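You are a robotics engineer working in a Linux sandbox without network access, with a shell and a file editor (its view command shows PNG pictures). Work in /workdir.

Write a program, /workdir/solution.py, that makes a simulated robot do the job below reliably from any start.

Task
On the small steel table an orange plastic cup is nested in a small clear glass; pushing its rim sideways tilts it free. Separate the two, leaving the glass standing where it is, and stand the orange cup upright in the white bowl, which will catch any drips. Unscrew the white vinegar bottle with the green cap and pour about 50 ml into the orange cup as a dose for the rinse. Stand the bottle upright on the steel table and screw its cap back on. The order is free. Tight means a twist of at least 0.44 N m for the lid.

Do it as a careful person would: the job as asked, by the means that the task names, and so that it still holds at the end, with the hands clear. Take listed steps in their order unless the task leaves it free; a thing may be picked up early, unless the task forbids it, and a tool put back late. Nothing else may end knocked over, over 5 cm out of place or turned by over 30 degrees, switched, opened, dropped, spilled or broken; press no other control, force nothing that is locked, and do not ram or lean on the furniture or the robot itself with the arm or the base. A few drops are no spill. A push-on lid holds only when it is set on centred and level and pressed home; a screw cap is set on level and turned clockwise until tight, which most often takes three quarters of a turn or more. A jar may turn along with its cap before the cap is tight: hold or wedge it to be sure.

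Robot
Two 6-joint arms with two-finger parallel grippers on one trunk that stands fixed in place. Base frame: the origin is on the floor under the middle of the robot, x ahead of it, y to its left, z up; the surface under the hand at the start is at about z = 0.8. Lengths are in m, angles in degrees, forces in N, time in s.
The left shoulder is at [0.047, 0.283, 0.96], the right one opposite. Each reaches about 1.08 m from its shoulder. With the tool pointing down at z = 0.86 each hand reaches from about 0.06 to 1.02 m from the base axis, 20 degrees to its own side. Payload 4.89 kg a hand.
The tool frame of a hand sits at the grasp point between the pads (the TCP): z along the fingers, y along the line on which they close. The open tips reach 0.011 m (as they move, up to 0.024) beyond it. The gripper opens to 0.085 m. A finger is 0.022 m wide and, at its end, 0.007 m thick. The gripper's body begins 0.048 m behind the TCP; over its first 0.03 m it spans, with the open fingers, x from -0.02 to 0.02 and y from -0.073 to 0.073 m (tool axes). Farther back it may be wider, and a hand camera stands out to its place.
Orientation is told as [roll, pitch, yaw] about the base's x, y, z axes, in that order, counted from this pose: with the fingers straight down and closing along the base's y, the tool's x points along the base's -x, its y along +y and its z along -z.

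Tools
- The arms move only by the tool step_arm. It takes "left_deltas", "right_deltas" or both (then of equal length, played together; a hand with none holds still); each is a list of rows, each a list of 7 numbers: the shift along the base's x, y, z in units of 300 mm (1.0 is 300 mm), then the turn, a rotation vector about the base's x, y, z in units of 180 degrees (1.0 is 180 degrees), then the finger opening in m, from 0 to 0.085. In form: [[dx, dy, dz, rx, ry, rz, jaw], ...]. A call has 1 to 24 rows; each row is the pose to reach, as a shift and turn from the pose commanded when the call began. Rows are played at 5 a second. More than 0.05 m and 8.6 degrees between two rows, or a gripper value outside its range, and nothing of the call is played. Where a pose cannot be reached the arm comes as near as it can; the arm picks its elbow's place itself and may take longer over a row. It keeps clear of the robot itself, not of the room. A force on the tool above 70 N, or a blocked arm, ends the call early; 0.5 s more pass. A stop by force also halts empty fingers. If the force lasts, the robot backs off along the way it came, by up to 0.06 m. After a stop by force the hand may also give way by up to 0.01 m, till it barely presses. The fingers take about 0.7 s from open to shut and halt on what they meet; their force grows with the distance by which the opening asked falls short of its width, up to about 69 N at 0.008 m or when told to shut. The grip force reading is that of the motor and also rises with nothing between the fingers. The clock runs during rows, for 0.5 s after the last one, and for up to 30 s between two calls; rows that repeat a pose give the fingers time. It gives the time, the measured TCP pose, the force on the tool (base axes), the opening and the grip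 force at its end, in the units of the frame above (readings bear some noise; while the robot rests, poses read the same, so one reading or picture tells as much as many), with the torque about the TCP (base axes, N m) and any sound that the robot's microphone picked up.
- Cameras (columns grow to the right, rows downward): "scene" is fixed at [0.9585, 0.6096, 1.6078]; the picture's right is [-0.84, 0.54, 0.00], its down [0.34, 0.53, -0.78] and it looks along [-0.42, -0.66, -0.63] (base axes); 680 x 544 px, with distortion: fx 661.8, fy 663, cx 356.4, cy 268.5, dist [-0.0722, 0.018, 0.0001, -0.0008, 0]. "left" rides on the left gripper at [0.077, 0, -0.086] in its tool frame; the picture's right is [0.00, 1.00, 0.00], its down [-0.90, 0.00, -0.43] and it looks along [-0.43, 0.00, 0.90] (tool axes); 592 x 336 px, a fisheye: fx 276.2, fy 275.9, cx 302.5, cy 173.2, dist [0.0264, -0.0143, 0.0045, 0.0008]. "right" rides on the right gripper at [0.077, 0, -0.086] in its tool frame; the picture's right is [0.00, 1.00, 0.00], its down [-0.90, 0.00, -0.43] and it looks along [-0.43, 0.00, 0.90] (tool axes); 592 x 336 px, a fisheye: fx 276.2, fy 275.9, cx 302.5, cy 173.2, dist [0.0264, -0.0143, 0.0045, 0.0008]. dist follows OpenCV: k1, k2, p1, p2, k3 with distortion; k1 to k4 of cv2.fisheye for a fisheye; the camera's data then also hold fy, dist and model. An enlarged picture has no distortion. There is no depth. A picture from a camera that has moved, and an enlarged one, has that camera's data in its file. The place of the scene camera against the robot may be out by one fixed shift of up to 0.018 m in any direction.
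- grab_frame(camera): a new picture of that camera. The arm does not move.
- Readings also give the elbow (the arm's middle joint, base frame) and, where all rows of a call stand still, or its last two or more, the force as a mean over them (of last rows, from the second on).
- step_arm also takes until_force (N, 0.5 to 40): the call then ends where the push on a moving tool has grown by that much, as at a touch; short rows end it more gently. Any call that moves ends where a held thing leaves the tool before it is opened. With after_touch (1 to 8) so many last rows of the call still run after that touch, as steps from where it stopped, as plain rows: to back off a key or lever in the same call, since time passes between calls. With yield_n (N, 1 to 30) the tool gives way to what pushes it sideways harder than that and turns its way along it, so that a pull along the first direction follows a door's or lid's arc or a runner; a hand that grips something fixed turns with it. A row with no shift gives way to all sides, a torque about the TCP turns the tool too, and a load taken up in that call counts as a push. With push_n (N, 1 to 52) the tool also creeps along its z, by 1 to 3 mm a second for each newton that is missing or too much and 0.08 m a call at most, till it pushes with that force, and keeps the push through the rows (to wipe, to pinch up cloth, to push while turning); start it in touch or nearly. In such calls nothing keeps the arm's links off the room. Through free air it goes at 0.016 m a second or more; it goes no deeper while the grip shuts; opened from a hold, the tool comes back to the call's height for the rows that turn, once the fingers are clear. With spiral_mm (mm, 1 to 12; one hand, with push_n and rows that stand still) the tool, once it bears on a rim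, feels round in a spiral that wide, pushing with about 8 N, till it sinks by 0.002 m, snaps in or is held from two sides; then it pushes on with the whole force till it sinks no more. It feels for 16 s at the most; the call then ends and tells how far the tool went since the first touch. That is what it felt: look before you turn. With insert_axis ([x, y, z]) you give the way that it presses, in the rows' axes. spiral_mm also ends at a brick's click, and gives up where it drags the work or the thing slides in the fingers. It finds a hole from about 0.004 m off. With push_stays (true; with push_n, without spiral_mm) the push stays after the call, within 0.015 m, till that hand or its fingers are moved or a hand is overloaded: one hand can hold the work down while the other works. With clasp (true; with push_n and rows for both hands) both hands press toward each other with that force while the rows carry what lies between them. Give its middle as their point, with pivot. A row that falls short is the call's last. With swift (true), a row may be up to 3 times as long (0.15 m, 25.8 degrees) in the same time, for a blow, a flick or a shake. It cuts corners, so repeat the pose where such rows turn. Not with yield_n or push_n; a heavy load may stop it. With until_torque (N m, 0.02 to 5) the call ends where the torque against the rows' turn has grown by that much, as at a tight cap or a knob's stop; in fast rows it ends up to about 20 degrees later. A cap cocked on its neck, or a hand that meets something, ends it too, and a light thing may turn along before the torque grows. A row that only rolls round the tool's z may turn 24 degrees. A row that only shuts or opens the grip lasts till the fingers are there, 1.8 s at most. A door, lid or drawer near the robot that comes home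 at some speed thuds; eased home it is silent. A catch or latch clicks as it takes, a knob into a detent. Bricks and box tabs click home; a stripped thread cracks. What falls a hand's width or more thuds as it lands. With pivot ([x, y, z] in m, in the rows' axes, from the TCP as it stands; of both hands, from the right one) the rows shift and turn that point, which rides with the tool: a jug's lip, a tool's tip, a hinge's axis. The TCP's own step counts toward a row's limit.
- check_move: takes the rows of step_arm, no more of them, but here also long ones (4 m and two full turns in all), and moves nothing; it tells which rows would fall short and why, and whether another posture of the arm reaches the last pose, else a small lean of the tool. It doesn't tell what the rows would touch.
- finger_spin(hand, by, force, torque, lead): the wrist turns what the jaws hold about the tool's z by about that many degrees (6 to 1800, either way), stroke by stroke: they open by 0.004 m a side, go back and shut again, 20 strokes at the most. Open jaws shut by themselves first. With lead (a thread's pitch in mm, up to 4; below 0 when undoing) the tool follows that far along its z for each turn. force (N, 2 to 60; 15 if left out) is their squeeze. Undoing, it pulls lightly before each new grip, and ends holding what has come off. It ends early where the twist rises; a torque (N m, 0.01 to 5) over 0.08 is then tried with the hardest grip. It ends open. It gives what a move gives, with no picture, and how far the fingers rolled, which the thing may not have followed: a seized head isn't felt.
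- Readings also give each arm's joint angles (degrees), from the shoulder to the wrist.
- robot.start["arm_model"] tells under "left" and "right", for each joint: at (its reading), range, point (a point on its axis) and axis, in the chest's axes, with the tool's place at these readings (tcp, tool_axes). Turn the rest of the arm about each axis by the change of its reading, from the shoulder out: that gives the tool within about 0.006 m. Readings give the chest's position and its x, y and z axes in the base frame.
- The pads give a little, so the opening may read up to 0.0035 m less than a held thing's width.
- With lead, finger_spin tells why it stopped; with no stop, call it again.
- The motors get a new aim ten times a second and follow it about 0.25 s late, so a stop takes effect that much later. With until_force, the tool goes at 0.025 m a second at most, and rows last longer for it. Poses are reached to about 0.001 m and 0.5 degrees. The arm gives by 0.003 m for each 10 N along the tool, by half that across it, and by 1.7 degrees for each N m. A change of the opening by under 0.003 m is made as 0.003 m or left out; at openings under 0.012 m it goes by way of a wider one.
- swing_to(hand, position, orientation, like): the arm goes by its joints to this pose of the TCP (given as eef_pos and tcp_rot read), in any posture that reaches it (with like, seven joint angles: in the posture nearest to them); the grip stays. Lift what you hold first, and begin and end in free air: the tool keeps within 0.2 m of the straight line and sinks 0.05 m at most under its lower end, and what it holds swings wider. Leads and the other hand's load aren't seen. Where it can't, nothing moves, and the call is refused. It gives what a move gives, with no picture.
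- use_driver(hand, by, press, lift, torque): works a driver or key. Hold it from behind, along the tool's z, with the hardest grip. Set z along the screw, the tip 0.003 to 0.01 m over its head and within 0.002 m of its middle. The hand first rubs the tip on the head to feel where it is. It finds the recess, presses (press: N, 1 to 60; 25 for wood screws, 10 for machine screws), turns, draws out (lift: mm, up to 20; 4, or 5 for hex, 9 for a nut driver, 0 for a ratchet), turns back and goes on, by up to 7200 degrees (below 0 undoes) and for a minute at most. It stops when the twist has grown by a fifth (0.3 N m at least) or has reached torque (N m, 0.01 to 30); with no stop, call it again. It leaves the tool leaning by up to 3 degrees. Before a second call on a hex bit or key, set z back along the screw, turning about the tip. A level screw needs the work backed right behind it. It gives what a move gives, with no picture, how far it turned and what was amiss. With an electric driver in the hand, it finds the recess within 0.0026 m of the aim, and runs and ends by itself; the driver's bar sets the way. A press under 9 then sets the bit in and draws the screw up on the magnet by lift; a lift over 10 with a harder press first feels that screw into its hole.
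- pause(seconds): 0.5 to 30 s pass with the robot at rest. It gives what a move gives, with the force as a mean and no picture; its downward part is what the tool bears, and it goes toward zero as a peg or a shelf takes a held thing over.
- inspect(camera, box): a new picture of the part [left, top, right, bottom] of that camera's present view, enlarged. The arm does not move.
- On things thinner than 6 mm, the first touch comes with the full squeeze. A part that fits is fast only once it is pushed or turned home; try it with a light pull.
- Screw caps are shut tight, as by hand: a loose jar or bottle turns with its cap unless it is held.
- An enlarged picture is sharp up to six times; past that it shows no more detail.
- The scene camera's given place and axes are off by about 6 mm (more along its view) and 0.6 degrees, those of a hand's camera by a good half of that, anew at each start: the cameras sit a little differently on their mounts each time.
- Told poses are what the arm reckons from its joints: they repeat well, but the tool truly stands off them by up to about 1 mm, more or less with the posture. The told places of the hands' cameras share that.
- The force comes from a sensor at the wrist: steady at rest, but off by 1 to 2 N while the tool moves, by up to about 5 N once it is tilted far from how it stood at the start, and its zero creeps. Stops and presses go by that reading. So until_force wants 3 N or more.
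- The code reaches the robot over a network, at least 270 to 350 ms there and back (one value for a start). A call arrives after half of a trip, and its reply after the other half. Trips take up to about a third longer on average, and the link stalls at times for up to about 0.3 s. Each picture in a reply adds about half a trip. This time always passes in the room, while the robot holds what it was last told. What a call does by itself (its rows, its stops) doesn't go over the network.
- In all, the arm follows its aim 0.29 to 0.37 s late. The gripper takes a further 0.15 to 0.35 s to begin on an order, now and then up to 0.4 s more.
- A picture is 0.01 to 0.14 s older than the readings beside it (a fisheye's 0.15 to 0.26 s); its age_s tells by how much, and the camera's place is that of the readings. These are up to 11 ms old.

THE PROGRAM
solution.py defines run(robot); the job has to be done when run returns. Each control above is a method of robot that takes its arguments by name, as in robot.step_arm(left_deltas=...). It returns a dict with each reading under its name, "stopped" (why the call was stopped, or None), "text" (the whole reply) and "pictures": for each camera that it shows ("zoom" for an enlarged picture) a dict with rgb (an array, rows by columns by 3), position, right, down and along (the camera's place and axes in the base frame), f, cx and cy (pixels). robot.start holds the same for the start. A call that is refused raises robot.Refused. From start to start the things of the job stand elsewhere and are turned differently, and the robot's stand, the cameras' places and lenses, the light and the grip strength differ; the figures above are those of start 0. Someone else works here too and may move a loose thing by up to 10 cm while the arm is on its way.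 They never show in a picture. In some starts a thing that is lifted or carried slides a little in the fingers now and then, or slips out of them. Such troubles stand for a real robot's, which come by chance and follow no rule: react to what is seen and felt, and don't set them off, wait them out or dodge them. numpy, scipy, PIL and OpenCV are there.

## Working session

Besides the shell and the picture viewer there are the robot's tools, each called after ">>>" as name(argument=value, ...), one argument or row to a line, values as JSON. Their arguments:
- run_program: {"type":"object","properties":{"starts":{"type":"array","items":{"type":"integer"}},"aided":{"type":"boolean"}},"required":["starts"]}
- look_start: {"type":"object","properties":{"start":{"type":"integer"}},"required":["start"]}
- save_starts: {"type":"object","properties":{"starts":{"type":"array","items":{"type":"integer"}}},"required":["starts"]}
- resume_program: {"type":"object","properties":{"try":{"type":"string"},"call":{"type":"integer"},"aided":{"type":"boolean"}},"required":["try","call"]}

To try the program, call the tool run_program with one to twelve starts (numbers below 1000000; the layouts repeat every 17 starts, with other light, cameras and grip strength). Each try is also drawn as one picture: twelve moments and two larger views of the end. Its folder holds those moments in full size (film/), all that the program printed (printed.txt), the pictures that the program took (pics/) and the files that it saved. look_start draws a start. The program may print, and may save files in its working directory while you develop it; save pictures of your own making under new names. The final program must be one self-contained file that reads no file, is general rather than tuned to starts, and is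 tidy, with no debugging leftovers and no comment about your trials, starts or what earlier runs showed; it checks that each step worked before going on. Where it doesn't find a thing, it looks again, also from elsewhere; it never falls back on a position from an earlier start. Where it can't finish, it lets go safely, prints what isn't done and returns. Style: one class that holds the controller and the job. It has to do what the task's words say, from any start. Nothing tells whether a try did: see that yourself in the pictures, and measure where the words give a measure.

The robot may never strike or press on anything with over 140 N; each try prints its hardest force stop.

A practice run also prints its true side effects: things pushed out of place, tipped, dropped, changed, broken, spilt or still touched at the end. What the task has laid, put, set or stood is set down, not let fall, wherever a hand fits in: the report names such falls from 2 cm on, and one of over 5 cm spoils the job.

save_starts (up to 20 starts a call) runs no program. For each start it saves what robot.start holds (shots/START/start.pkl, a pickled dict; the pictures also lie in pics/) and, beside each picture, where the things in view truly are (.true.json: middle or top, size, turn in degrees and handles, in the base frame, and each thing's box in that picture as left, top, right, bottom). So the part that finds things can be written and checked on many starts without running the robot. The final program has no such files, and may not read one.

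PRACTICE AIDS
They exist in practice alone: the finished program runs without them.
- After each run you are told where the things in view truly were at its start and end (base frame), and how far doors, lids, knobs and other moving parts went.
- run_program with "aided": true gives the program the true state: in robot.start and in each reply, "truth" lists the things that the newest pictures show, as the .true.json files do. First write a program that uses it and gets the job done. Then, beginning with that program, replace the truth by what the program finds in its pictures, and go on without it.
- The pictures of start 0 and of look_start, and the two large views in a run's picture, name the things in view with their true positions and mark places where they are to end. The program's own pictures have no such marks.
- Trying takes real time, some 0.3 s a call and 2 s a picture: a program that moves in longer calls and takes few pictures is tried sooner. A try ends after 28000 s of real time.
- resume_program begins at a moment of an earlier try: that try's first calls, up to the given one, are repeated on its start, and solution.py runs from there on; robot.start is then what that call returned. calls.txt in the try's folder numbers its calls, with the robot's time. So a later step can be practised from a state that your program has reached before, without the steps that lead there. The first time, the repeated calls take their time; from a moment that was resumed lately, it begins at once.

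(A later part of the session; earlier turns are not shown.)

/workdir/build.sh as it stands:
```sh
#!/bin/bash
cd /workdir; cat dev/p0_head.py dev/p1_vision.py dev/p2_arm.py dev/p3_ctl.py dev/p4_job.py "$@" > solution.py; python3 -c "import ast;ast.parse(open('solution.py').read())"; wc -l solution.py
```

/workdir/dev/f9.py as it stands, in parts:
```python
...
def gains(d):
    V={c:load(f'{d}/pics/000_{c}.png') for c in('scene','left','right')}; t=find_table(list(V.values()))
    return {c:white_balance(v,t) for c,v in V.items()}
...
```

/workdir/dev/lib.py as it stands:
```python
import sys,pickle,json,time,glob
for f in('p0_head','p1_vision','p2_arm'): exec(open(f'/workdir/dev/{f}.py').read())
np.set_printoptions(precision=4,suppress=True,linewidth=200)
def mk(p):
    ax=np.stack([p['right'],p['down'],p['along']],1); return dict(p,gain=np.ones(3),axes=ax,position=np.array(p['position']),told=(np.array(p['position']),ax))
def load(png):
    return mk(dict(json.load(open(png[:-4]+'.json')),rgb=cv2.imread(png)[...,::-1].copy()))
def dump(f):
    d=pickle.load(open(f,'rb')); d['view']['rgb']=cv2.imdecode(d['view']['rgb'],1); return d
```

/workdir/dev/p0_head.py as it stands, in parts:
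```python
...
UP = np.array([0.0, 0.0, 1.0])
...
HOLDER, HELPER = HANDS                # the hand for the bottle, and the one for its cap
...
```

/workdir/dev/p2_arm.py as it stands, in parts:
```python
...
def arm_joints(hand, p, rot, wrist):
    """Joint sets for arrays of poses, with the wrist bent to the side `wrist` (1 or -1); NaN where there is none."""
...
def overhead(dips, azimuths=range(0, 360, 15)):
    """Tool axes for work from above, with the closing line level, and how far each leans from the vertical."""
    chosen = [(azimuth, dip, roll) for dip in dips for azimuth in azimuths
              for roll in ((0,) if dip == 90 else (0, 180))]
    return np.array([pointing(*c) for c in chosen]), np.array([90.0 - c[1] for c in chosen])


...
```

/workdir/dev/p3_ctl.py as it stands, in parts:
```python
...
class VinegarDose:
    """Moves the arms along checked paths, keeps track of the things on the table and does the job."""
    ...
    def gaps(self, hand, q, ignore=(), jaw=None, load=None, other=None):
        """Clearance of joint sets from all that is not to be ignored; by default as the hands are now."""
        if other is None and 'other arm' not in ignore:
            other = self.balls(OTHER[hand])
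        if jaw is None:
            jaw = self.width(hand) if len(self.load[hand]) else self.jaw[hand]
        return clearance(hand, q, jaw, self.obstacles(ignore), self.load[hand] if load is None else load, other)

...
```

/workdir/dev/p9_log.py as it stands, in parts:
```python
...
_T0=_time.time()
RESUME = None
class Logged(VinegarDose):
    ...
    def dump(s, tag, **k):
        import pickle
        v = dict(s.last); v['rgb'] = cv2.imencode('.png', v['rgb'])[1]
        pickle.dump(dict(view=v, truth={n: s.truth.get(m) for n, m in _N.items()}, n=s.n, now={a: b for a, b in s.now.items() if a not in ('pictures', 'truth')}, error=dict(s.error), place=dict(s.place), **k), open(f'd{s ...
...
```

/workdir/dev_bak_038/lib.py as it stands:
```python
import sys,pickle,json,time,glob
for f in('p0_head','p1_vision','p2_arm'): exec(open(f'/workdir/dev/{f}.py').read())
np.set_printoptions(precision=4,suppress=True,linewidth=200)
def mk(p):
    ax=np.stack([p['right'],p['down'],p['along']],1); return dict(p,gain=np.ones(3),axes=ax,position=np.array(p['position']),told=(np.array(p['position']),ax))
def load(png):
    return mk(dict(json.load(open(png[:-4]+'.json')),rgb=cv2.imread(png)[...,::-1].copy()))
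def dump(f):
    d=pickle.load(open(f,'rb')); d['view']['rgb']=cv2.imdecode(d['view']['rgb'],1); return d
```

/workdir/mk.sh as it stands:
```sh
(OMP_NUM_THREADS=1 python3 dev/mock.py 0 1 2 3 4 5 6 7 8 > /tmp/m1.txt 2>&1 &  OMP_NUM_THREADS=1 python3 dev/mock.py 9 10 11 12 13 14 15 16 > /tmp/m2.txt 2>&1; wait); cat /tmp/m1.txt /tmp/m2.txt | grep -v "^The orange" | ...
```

```bash
cd /workdir; python3 - <<'E'
import pickle
exec(open('dev/f9.py').read().split("if __name__")[0])
s=pickle.load(open('runs/038_start1039/s081.pkl','rb'))
print({k:(v if k not in('first','truth','aim','mount','load') else '...') for k,v in s.items()})
g=gains('runs/038_start1039'); print(g)
s['gain']=g
for c in g: s['first'][c]['gain']=g[c]
s['cap']='astray'; s['dry_wall']=None
pickle.dump(s,open('dev/resume1039.pkl','wb'))
E
sed "s#^RESUME = None#RESUME = '/workdir/dev/resume1039.pkl'#" dev/p9_log.py > dev/p9_res.py; ./build.sh dev/p9_res.py; bash mk.sh
```

```text
{'truth': '...', 'n': 81, 'depth': 0, 'aim': '...', 'jaw': {'left': 0.054, 'right': 0.05}, 'load': '...', 'error': {'scene': array([-0.0073,  0.0005,  0.006 , -0.0011, -0.005 , -0.0004]), 'left': array([-0.0017,  0.0018, -0.0033,  0.0003, -0.0006, -0.0004]), 'right': array([ 0.0028,  0.0023,  0.0014, -0.0026,  0.0009, -0.0005])}, 'first': '...', 'mount': '...', 'table': array([ 0.595, -0.025,  0.8  ]), 'oriented': True, 'place': {'bottle': array([ 0.3613, -0.1104,  0.985 ]), 'mug': array([ 0.859, -0.077,  0.875]), 'glass': array([0.7398, 0.0024, 0.878 ]), 'cup': array([ 0.5939, -0.1676,  0.874 ]), 'cap': array([0.4908, 0.0527, 0.811 ])}, 'glanced': {'bottle': array([ 0.3615, -0.1096,  1.    ]), 'cup': array([ 0.593, -0.169,  0.874])}, 'random': Generator(PCG64) at 0x7FEBBCBFF4C0, 'holding': {'left': 'bottle', 'right': None}, 'held':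 {'bottle': (array([-0.1099,  0.0003,  0.0108]), array([ 0.996 ,  0.0056, -0.0887]))}, 'bias': {'cup': array([-0.0035,  0.0012,  0.0024]), 'cap': array([-0.0012,  0.0004,  0.0012])}, 'cap': 'loose', 'grip_axes': array([[ 0.056 , -0.766 ,  0.6403],
       [-0.0668, -0.6428, -0.7631],
       [ 0.9962,  0.    , -0.0872]]), 'tilt': None, 'steepest': 0.0, 'tipping': (270, array([[ 0.0853, -0.3415,  0.936 ],
       [-0.0251, -0.9398, -0.3407],
       [ 0.996 ,  0.0056, -0.0887]])), 'cup_view': None, 'dry_wall': None, 'poured': 0.0, 'to_do': ['pour the dose', 'stand the bottle up and screw its cap tight'], 'busy': {'cup': 49, 'bottle': 81, 'cap': 76}, 'takes': 4, 'was': {'cup': (1, array([ 0.0003, -0.0004,  0.0326])), 'cap': (4, array([ 0.0003, -0.    ,  0.012 ]))}}
{'scene': array([0.9895, 1.    , 1.0147]), 'left': array([0.9836, 1.    , 1.0353]), 'right': array([0.9479, 1.    , 1.0387])}
2033 solution.py
0 ok | cup:l lean 0 w-1 az 10 dip 5 (1.0s) cap [ 0.137 -0.055] room 0.070 inset 0.134 to 75 az 5 | t 397 calls 210 cpu 3
1 ok | cup:l lean 0 w1 az -110 dip 5 (0.8s) cap [ 0.05  -0.135] room 0.070 inset 0.069 to 330 az -100 | t 385 calls 206 cpu 2
2 ok | cup:l lean 0 w-1 az -50 dip 5 (0.6s) cap [0.134 0.167] room 0.049 inset 0.163 to 270 az -20 | t 395 calls 211 cpu 2
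3 ok | cup:r lean 0 w-1 az -10 dip 5 (0.7s) cap [ 0.16  -0.133] room 0.054 inset 0.176 to 60 az -10 | t 394 calls 212 cpu 2
4 ok | cup:l lean 0 none w1 az -140 dip 5 (0.7s) MOVE [0.4  0.13] w1 az -140 dip 5 (0.6s) cap [ 0.2   -0.128] room 0.060 inset 0.153 to 285 az -145 | t 431 calls 230 cpu 
5 ok | cup:r lean 0 w-1 az -50 dip 5 (0.7s) cap [ 0.173 -0.027] room 0.044 inset 0.175 to 45 az -25 | t 394 calls 211 cpu 2
6 ok | cup:l lean 0 w1 az -140 dip 5 (0.8s) cap [ 0.199 -0.042] room 0.070 inset 0.128 to 150 az -140 | t 382 calls 206 cpu 3
7 ok | cup:r lean 0 w-1 az -30 dip 5 (0.8s) cap [0.182 0.011] room 0.057 inset 0.159 to 60 az -10 | t 403 calls 217 cpu 3
8 ok | cup:l lean 0 w1 az -140 dip 5 (0.6s) cap [ 0.267 -0.051] room 0.070 inset 0.169 to 300 az -130 | t 388 calls 209 cpu 2
9 ok | cup:l lean 0 w-1 az -10 dip 5 (0.9s) cap [0.143 0.158] room 0.058 inset 0.080 to 75 az 5 | t 406 calls 215 cpu 3
10 ok | cup:l lean 0 w1 az -130 dip 5 (0.6s) cap [-0.057 -0.126] room 0.070 inset 0.099 to 300 az -130 | t 384 calls 208 cpu 2
11 ok | cup:r lean 0 w1 az -140 dip 5 (1.0s) cap [ 0.069 -0.139] room 0.056 inset 0.177 to 135 az -155 | t 397 calls 208 cpu 3
12 ok | cup:l lean 0 w1 az -130 dip 5 (0.7s) cap [ 0.16  -0.079] room 0.070 inset 0.062 to 285 az -145 | t 387 calls 207 cpu 3
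13 ok | cup:r lean 0 w1 az -140 dip 5 (0.8s) cap [ 0.067 -0.149] room 0.070 inset 0.129 to 270 az -160 | t 384 calls 206 cpu 3
14 ok | cup:l lean 0 w1 az -130 dip 5 (0.7s) cap [-0.082 -0.099] room 0.070 inset 0.079 to 315 az -115 | t 383 calls 206 cpu 2
15 ok | cup:l lean 0 w1 az -130 dip 5 (0.7s) cap [ 0.165 -0.082] room 0.042 inset 0.186 to 300 az -130 | t 392 calls 210 cpu 2
16 ok | cup:l lean 0 w1 az -140 dip 5 (0.7s) cap [ 0.225 -0.008] room 0.070 inset 0.087 to 300 az -130 | t 385 calls 208 cpu 2
```

>>> resume_program(
  try="038_start1039",
  call=81,
  aided=true,
)

```text
start 1039: the program ran to its end; ended at 659 s after 273 calls; force stops 0; side effects: none; picture: runs/039_start1039/film.png
truly, at the start (base frame, m): dosing cup middle [0.74, 0.002, 0.843], turned 90.0 degrees; breakfast bowl middle [0.592, -0.169, 0.827], turned -157.0 degrees; cleaning vinegar bottle middle [0.362, -0.109, 0.904], turned -152.0 degrees; ware table top [0.6, -0.02, 0.8], turned 90.0 degrees; stud press lever middle [0.599, -0.43, 1.089], turned to -0.0 degrees (shut 0.0, open 19.0); lid middle [0.362, -0.109, 1.0], turned -152.0 degrees; press ram middle [0.64, -0.43, 0.991], slid to -0.0 (shut 0.0, open 0.042); apron strap middle [0.498, -0.425, 0.862], its own corners [[0.536, -0.559, 0.861], [0.544, -0.299, 0.861], [0.473, -0.293, 0.861], [0.464, -0.551, 0.862]], 100% lying open; lid middle [0.89, -0.32, 1.11], turned -100.0 degrees; softener bottle middle [0.89, -0.32, 0.989], turned -100.0 degrees
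truly, at the end (base frame, m): dosing cup middle [0.593, -0.168, 0.839], turned 76.0 degrees; breakfast bowl middle [0.592, -0.169, 0.827], turned -157.0 degrees; cleaning vinegar bottle middle [0.35, -0.099, 0.904], turned -156.0 degrees; ware table top [0.6, -0.02, 0.8], turned 90.0 degrees; stud press lever middle [0.599, -0.43, 1.089], turned to -0.0 degrees (shut 0.0, open 19.0); press ram middle [0.64, -0.43, 0.991], slid to -0.0 (shut 0.0, open 0.042); apron strap middle [0.498, -0.425, 0.862], its own corners [[0.536, -0.559, 0.861], [0.544, -0.299, 0.861], [0.473, -0.293, 0.861], [0.464, -0.551, 0.862]], 100% lying open
truly, parts that move: stud press lever turns from 0 (shut) to 19 (open) degrees: -0 at the start, -0 to -0 on the way, -0 at the end; press ram slides from 0 (shut) to 42 (open) mm: -0 at the start, -0 to -0 on the way, -0 at the end
meError('the fingers did not get round the cap')
fetch cap: the fingers did not get round the cap
[350 651 r2653] !! recover
[352 654 r2659]   see cup scene None [ 0.593 -0.169  0.874]  sc 0.48 dz 0.0 err [ 0. -1.]
[353 654 r2661] !! after {'bottle': ([0.35, -0.099, 0.904], 0, 353), 'cup': ([0.593, -0.168, 0.839], 0, 353), 'cap': ([0.491, -0.029, 0.811], 0, 353)}
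[353 654 r2661] let_go right
[354 659 r2668] let_go left
The orange cup holds about 51 ml.
Not done: stand the bottle up and screw its cap tight
                                                                                                                                                                                                                                                                                                                                                                                                                                                                                                                                                                                                                                                                                                                                                                                                                                                                                                                                                                                                                                                                                                                                                                                                                                                                                                                                                                                                                                                                                                                                                                                                                                                                                                                                                                                                                                                                                                                                                                            |
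END ['stand the bottle up and screw its cap tight'] poured 51.3 t 659 calls 354 cpu 36
```

```bash
cd /workdir; cut -c1-200 runs/039_start1039/printed.txt | grep -v " t .* tilt .* ml" | head -150
```

```text
[81 184 r404] right_cap
[81 184 r404]  locate right cap
[83 186 r410]     see cap right 0.02 none
[84 186 r415]     see cap right None [ 0.5214 -0.0254  0.811 ] [0. 0. 1.] sc 0.80 dz -2.5 err [ 0.4 -0.4]
[86 192 r430]     see cap right 0.02 [ 0.5211 -0.0253  0.811 ] [0. 0. 1.] sc 0.98 dz -1.6 err [ 0.1 -0.3]
[86 192 r430]  locate right cap
[88 196 r443]     see cap right 0.02 [ 0.5211 -0.0253  0.811 ] [0. 0. 1.] sc 0.88 dz -1.8 err [ 0.1 -0.3]
[89 196 r452]    see cap right 0.02 [ 0.5211 -0.0253  0.811 ] [0. 0. 1.] sc 0.93 dz -1.5 err [ 0.1 -0.3]
[89 196 r452]  turn_cap
[93 216 r490]   put_cap_leaning
[97 229 r544]      stop: stopped in row 8 (right hand): the force on the tool changed by as much as was asked; the commanded  | heard: None
[99 234 r558]  locate right cap
[101 237 r572]     see cap right 0.02 [ 0.4905 -0.0252  0.818 ] [0. 1. 0.] sc 0.97 dz -2.6 err [-0.5 -1.2]
[102 237 r582]    see cap right 0.02 [ 0.4905 -0.0252  0.818 ] [0. 1. 0.] sc 0.97 dz -2.5 err [-0.5 -1.2]
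[102 237 r582]  turn_cap
[106 255 r629]   put_cap_leaning
[110 269 r676]      stop: stopped in row 8 (right hand): the force on the tool changed by as much as was asked; the commanded  | heard: None
[112 273 r687]  locate right cap
[114 276 r699]     see cap right 0.02 [ 0.491  -0.0298  0.811 ] [0. 0. 1.] sc 0.98 dz -2.0 err [ 0.  -0.8]
[115 276 r709]    see cap right 0.02 [ 0.491  -0.0299  0.811 ] [0. 0. 1.] sc 0.98 dz -2.1 err [ 0.  -0.9]
[115 276 r709]  fetch_cap
[115 276 r709]   let_go left
[119 294 r744]   locate right cap
[121 296 r751]      see cap right 0.02 [ 0.4907 -0.0299  0.811 ] [0. 0. 1.] sc 0.98 dz -2.2 err [-0.3 -0.9]
[121 296 r751]   let_go left
[121 296 r751]   locate right cap
[123 298 r757]      see cap right 0.02 [ 0.491  -0.0297  0.811 ] [0. 0. 1.] sc 0.98 dz -2.2 err [ 0.  -0.7]
[123 298 r757]   let_go left
[123 298 r757]   locate right cap
[125 300 r764]      see cap right 0.02 [ 0.491  -0.0297  0.811 ] [0. 0. 1.] sc 0.98 dz -2.0 err [ 0.  -0.7]
[125 300 r764]   let_go left
[125 300 r764]   locate right cap
[127 302 r770]      see cap right 0.02 [ 0.4911 -0.0297  0.811 ] [0. 0. 1.] sc 0.98 dz -2.2 err [ 0.1 -0.7]
[127 302 r770]   !! raised RuntimeError('the fingers did not get round the cap')
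[127 302 r770]  !! raised RuntimeError('the fingers did not get round the cap')
right cap: the fingers did not get round the cap
[127 302 r770] !! recover
[129 305 r778]   see cup scene None [ 0.593 -0.169  0.874]  sc 0.75 dz 0.0 err [ 0. -1.]
[130 305 r781] !! after {'bottle': ([0.362, -0.11, 0.904], 0, 130), 'cup': ([0.593, -0.168, 0.839], 0, 130), 'cap': ([0.491, -0.029, 0.811], 0, 130)}
[130 305 r781] take_bottle
[131 305 r784]    see cup scene None [ 0.593 -0.167  0.874]  sc 0.73 dz 0.0 err [0. 1.]
[131 305 r785]  calibrate right
[135 320 r817]    see bottle right 0.02 [ 0.3616 -0.1103  0.985 ]  sc 0.69 dz 0.3 err [-0.4 -0.3]
[137 323 r826]    see bottle right 0.02 [ 0.3615 -0.1103  0.985 ]  sc 0.69 dz 0.1 err [-0.5 -0.3]
[139 328 r841]    see bottle right 0.02 [ 0.3617 -0.1102  0.985 ]  sc 0.68 dz 1.0 err [-0.3 -0.2]
[141 332 r849] pour
[141 332 r849]  bring_bottle
[143 335 r859]     see cup scene None [ 0.593 -0.169  0.874]  sc 0.81 dz 0.0 err [ 0. -1.]
[143 335 r859]   lift_bottle
[144 335 r864]      hold bottle [0. 0. 0.] w 0.0638 [-110.1   -0.5   10.3] [ 0.996  0.006 -0.087] tilt 0.1 err [ 0.6 -0.2  0. ] true tilt 0 true in tool [-6.6  0.4  0.7]
[146 338 r872]      hold bottle [ 0.2  0.  -0. ] w 0.0638 [-109.9   -0.5   10.2] [ 0.996  0.006 -0.087] tilt 0.1 err [ 0.3  0.5 -0.2] true tilt 0 true in tool [-6.1  0.7  1.3]
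[149 346 r899]     hold bottle [-3.5  0.   0.3] w 0.0631 [-113.4   -0.5   10.5] [ 0.996  0.006 -0.087] tilt 0.2 err [ 2.2 -1.6  0.6] true tilt 3 true in tool [-10.6   0.1  -1.1]
[149 346 r899]   !! slid bottle [-4.5 -0.7 -2.5] tilt 3
[151 351 r915]     see cup right 0.015 [ 0.5931 -0.1681  0.874 ]  sc 0.61 dz 0.0 err [ 0.1 -0.1]
[153 355 r932]    hold bottle [-0.5  0.   0. ] w 0.0631 [-113.9   -0.5   10.6] [ 0.996  0.006 -0.087] tilt 43.7 err [ 2.1 -1.9 -0.7] true tilt 44 true in tool [-10.9  -0.3  -1.2]
[156 357 r944]    hold bottle [ 0.2  0.  -0. ] w 0.0631 [-113.6   -0.5   10.6] [ 0.996  0.006 -0.087] tilt 49.9 err [ 2.1 -1.9 -0.5] true tilt 50 true in tool [-10.9  -0.1  -1.2]
[163 363 r969]    hold bottle [-0.2  0.   0. ] w 0.0631 [-113.9   -0.5   10.6] [ 0.996  0.006 -0.087] tilt 58.6 err [ 2.2 -1.7 -0.8] true tilt 59 true in tool [-11.   -0.1  -1.2]
[170 369 r995]    hold bottle [0. 0. 0.] w 0.0631 [-113.9   -0.5   10.6] [ 0.996  0.006 -0.087] tilt 66.4 err [ 2.4 -1.  -0.6] true tilt 67 true in tool [-10.6   0.4  -1.1]
[177 374 r1021]    hold bottle [-0.2  0.   0. ] w 0.0631 [-114.1   -0.5   10.6] [ 0.996  0.006 -0.087] tilt 72.5 err [ 1.9 -0.6 -1. ] true tilt 73 true in tool [-10.5  -0.1  -0.6]
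[184 380 r1047]    hold bottle [0. 0. 0.] w 0.0631 [-114.1   -0.5   10.6] [ 0.996  0.006 -0.087] tilt 77.3 err [ 2.5 -0.7 -1.2] true tilt 78 true in tool [-10.6  -0.   -1.2]
[191 386 r1088]    hold bottle [ 0.2  0.  -0. ] w 0.0631 [-113.9   -0.5   10.6] [ 0.996  0.006 -0.087] tilt 81.7 err [ 2.1 -0.8 -0.1] true tilt 82 true in tool [-10.7   0.8  -0.6]
[198 392 r1160]    hold bottle [0. 0. 0.] w 0.0631 [-113.9   -0.5   10.6] [ 0.996  0.006 -0.087] tilt 85.7 err [ 2.9 -0.7 -0.5] true tilt 86 true in tool [-10.4   0.7  -1.4]
[243 435 r2059] return_bottle
[247 447 r2121]    hold bottle [ 0.5  0.  -0. ] w 0.0631 [-113.4   -0.5   10.5] [ 0.996  0.006 -0.087] tilt 0.1 err [ 2.  -2.2  1.3] true tilt 2 true in tool [-11.2  -0.5  -1.3]
[249 454 r2144]  grip_anew
[250 458 r2155]     stop: stopped in row 14 (left hand): the force on the tool changed by as much as was asked; the commanded  | heard: None
[255 468 r2182] fetch_cap
[255 468 r2182]  let_go left
[259 480 r2207]  locate right cap
[261 484 r2219]     see cap right 0.02 [ 0.4909 -0.0297  0.811 ] [0. 0. 1.] sc 0.98 dz -1.9 err [-0.1 -0.7]
[261 484 r2219]  let_go left
[261 484 r2219]  locate right cap
[263 486 r2226]     see cap right 0.02 [ 0.4909 -0.0297  0.811 ] [0. 0. 1.] sc 0.98 dz -2.3 err [-0.1 -0.7]
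[263 486 r2226]  let_go left
[263 486 r2226]  locate right cap
[265 488 r2231]     see cap right 0.02 [ 0.4909 -0.0297  0.811 ] [0. 0. 1.] sc 0.98 dz -2.3 err [-0.1 -0.7]
[265 488 r2231]  let_go left
[265 488 r2231]  locate right cap
[267 491 r2238]     see cap right 0.02 [ 0.4909 -0.0297  0.811 ] [0. 0. 1.] sc 0.98 dz -2.3 err [-0.1 -0.7]
[267 491 r2238]  !! raised RuntimeError('the fingers did not get round the cap')
fetch cap: the fingers did not get round the cap
[267 491 r2238] !! recover
[269 494 r2246]   see cup scene None [ 0.593 -0.169  0.874]  sc 0.49 dz 0.0 err [ 0. -1.]
[270 494 r2248] !! after {'bottle': ([0.351, -0.098, 0.904], 0, 270), 'cup': ([0.593, -0.168, 0.839], 0, 270), 'cap': ([0.491, -0.029, 0.811], 0, 270)}
[270 494 r2248] take_bottle
[271 494 r2251]    see cup scene None [ 0.593 -0.169  0.874]  sc 0.50 dz 0.0 err [ 0. -1.]
[271 494 r2252]  calibrate right
[275 508 r2285]    see bottle right 0.02 [ 0.3507 -0.0981  0.985 ]  sc 0.68 dz 0.4 err [-0.3 -0.1]
[276 508 r2288]    see cup scene None [ 0.593 -0.169  0.874]  sc 0.60 dz 0.0 err [ 0. -1.]
[276 508 r2288]  calibrate right
[280 518 r2313]    see bottle right 0.02 [ 0.351  -0.0985  0.985 ]  sc 0.70 dz 0.2 err [ 0.  -0.5]
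[282 521 r2321]    see bottle right 0.02 [ 0.3509 -0.0985  0.985 ]  sc 0.69 dz 0.1 err [-0.1 -0.5]
[284 526 r2334]    see bottle right 0.02 [ 0.3511 -0.0984  0.985 ]  sc 0.68 dz 1.0 err [ 0.1 -0.4]
[286 530 r2344] fetch_cap
[286 530 r2344]  let_go left
[290 542 r2373]  locate right cap
[292 545 r2385]     see cap right 0.02 [ 0.4909 -0.0298  0.811 ] [0. 0. 1.] sc 0.98 dz -2.3 err [-0.1 -0.8]
[292 545 r2385]  let_go left
[292 545 r2385]  locate right cap
[294 547 r2391]     see cap right 0.02 [ 0.4909 -0.0297  0.811 ] [0. 0. 1.] sc 0.98 dz -2.2 err [-0.1 -0.7]
[294 547 r2391]  let_go left
[294 547 r2391]  locate right cap
[296 549 r2398]     see cap right 0.02 [ 0.4909 -0.0297  0.811 ] [0. 0. 1.] sc 0.98 dz -2.3 err [-0.1 -0.7]
[296 549 r2398]  let_go left
[296 549 r2398]  locate right cap
[298 552 r2405]     see cap right 0.02 [ 0.4909 -0.0297  0.811 ] [0. 0. 1.] sc 0.98 dz -2.4 err [-0.1 -0.7]
[298 552 r2405]  !! raised RuntimeError('the fingers did not get round the cap')
fetch cap: the fingers did not get round the cap
[298 552 r2405] !! recover
[300 554 r2414]   see cup scene None [ 0.593 -0.169  0.874]  sc 0.49 dz 0.0 err [ 0. -1.]
[301 554 r2416] !! after {'bottle': ([0.35, -0.098, 0.904], 0, 301), 'cup': ([0.593, -0.168, 0.839], 0, 301), 'cap': ([0.491, -0.029, 0.811], 0, 301)}
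[301 554 r2416] take_bottle
[302 554 r2419]    see cup scene None [ 0.593 -0.169  0.874]  sc 0.49 dz 0.0 err [ 0. -1.]
[302 554 r2420]  calibrate right
[306 568 r2446]    see bottle right 0.02 [ 0.3505 -0.0989  0.985 ]  sc 0.70 dz -0.2 err [ 0.5 -0.9]
[308 571 r2453]    see bottle right 0.02 [ 0.3505 -0.0989  0.985 ]  sc 0.69 dz -0.1 err [ 0.5 -0.9]
[310 576 r2464]    see bottle right 0.02 [ 0.3506 -0.0989  0.985 ]  sc 0.69 dz 0.8 err [ 0.6 -0.9]
[312 580 r2472] fetch_cap
[312 580 r2472]  let_go left
[316 592 r2497]  locate right cap
[318 594 r2507]     see cap right 0.02 [ 0.4909 -0.0298  0.811 ] [0. 0. 1.] sc 0.97 dz -2.5 err [-0.1 -0.8]
[318 594 r2507]  let_go left
[318 594 r2507]  locate right cap
[320 597 r2513]     see cap right 0.02 [ 0.4909 -0.0298  0.811 ] [0. 0. 1.] sc 0.97 dz -2.5 err [-0.1 -0.8]
[320 597 r2513]  let_go left
[320 597 r2513]  locate right cap
[322 599 r2519]     see cap right 0.02 [ 0.4909 -0.0298  0.811 ] [0. 0. 1.] sc 0.97 dz -2.5 err [-0.1 -0.8]
[322 599 r2519]  let_go left
[322 599 r2519]  locate right cap
[324 601 r2525]     see cap right 0.02 [ 0.4909 -0.0298  0.811 ] [0. 0. 1.] sc 0.97 dz -2.5 err [-0.1 -0.8]
[324 601 r2525]  !! raised RuntimeError('the fingers did not get round the cap')
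fetch cap: the fingers did not get round the cap
[324 601 r2525] !! recover
[326 604 r2532]   see cup scene None [ 0.593 -0.169  0.874]  sc 0.49 dz 0.0 err [ 0. -1.]
[327 604 r2535] !! after {'bottle': ([0.35, -0.099, 0.904], 0, 327), 'cup': ([0.593, -0.168, 0.839], 0, 327), 'cap': ([0.491, -0.029, 0.811], 0, 327)}
[327 604 r2535] take_bottle
[328 604 r2538]    see cup scene None [ 0.593 -0.169  0.874]  sc 0.49 dz 0.0 err [ 0. -1.]
[328 604 r2539]  calibrate right
[332 618 r2572]    see bottle right 0.02 [ 0.3501 -0.0993  0.985 ]  sc 0.69 dz 0.1 err [ 0.1 -0.3]
[334 621 r2579]    see bottle right 0.02 [ 0.3502 -0.0993  0.985 ]  sc 0.69 dz -0.1 err [ 0.2 -0.3]
[336 626 r2594]    see bottle right 0.02 [ 0.3502 -0.0992  0.985 ]  sc 0.70 dz 0.9 err [ 0.2 -0.2]
[338 630 r2603] fetch_cap
[338 630 r2603]  let_go left
[342 641 r2627]  locate right cap
[344 644 r2637]     see cap right 0.02 [ 0.4909 -0.0297  0.811 ] [0. 0. 1.] sc 0.98 dz -2.2 err [-0.1 -0.7]
[344 644 r2637]  let_go left
[344 644 r2637]  locate right cap
[346 646 r2643]     see cap right 0.02 [ 0.4908 -0.0297  0.811 ] [0. 0. 1.] sc 0.98 dz -2.4 err [-0.2 -0.7]
[346 646 r2643]  let_go left
[346 646 r2643]  locate right cap
```

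```bash
cd /workdir; ls runs/039_start1039/s*.pkl; cat > dev/g2.py <<'E'
__name__='x'
exec(open('/workdir/dev/lib.py').read())
exec(open('/workdir/dev/p3_ctl.py').read()+open('/workdir/dev/p4_job.py').read())
j=VinegarDose.__new__(VinegarDose); j.__dict__.update(pickle.load(open('runs/039_start1039/s141.pkl','rb')))
j.now=dump('runs/039_start1039/d144_bottle.pkl')['now']
print(j.place)
for dip in (90,75,60,45):
    rots,_=overhead((dip,),range(0,360,30))
    p=j.place['cap']-0.012*rots[:,None,:,2]+np.outer([0,0.058,0.118],UP)
    q=arm_joints(HELPER,p,rots[:,None],1)
    for ign in (('table','cap'),('table','cap','bottle'),('table','cap','bottle','other arm')):
        print(dip,ign,j.gaps(HELPER,q,ign,0.06,()).min(-1).max().round(3))
E
python3 dev/g2.py
```

```text
runs/039_start1039/s081.pkl
runs/039_start1039/s130.pkl
runs/039_start1039/s141.pkl
runs/039_start1039/s243.pkl
runs/039_start1039/s255.pkl
runs/039_start1039/s270.pkl
runs/039_start1039/s286.pkl
runs/039_start1039/s301.pkl
runs/039_start1039/s312.pkl
runs/039_start1039/s327.pkl
runs/039_start1039/s338.pkl
{'bottle': array([ 0.3617, -0.1102,  0.985 ]), 'mug': array([ 0.859, -0.077,  0.875]), 'glass': array([0.7398, 0.0024, 0.878 ]), 'cup': array([ 0.5939, -0.1676,  0.874 ]), 'cap': array([ 0.4911, -0.0297,  0.811 ])}
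90 ('table', 'cap') 0.005
90 ('table', 'cap', 'bottle') 0.011
90 ('table', 'cap', 'bottle', 'other arm') 0.064
75 ('table', 'cap') 0.054
75 ('table', 'cap', 'bottle') 0.054
75 ('table', 'cap', 'bottle', 'other arm') 0.07
60 ('table', 'cap') 0.06
60 ('table', 'cap', 'bottle') 0.06
60 ('table', 'cap', 'bottle', 'other arm') 0.07
45 ('table', 'cap') 0.063
45 ('table', 'cap', 'bottle') 0.063
45 ('table', 'cap', 'bottle', 'other arm') 0.07
```

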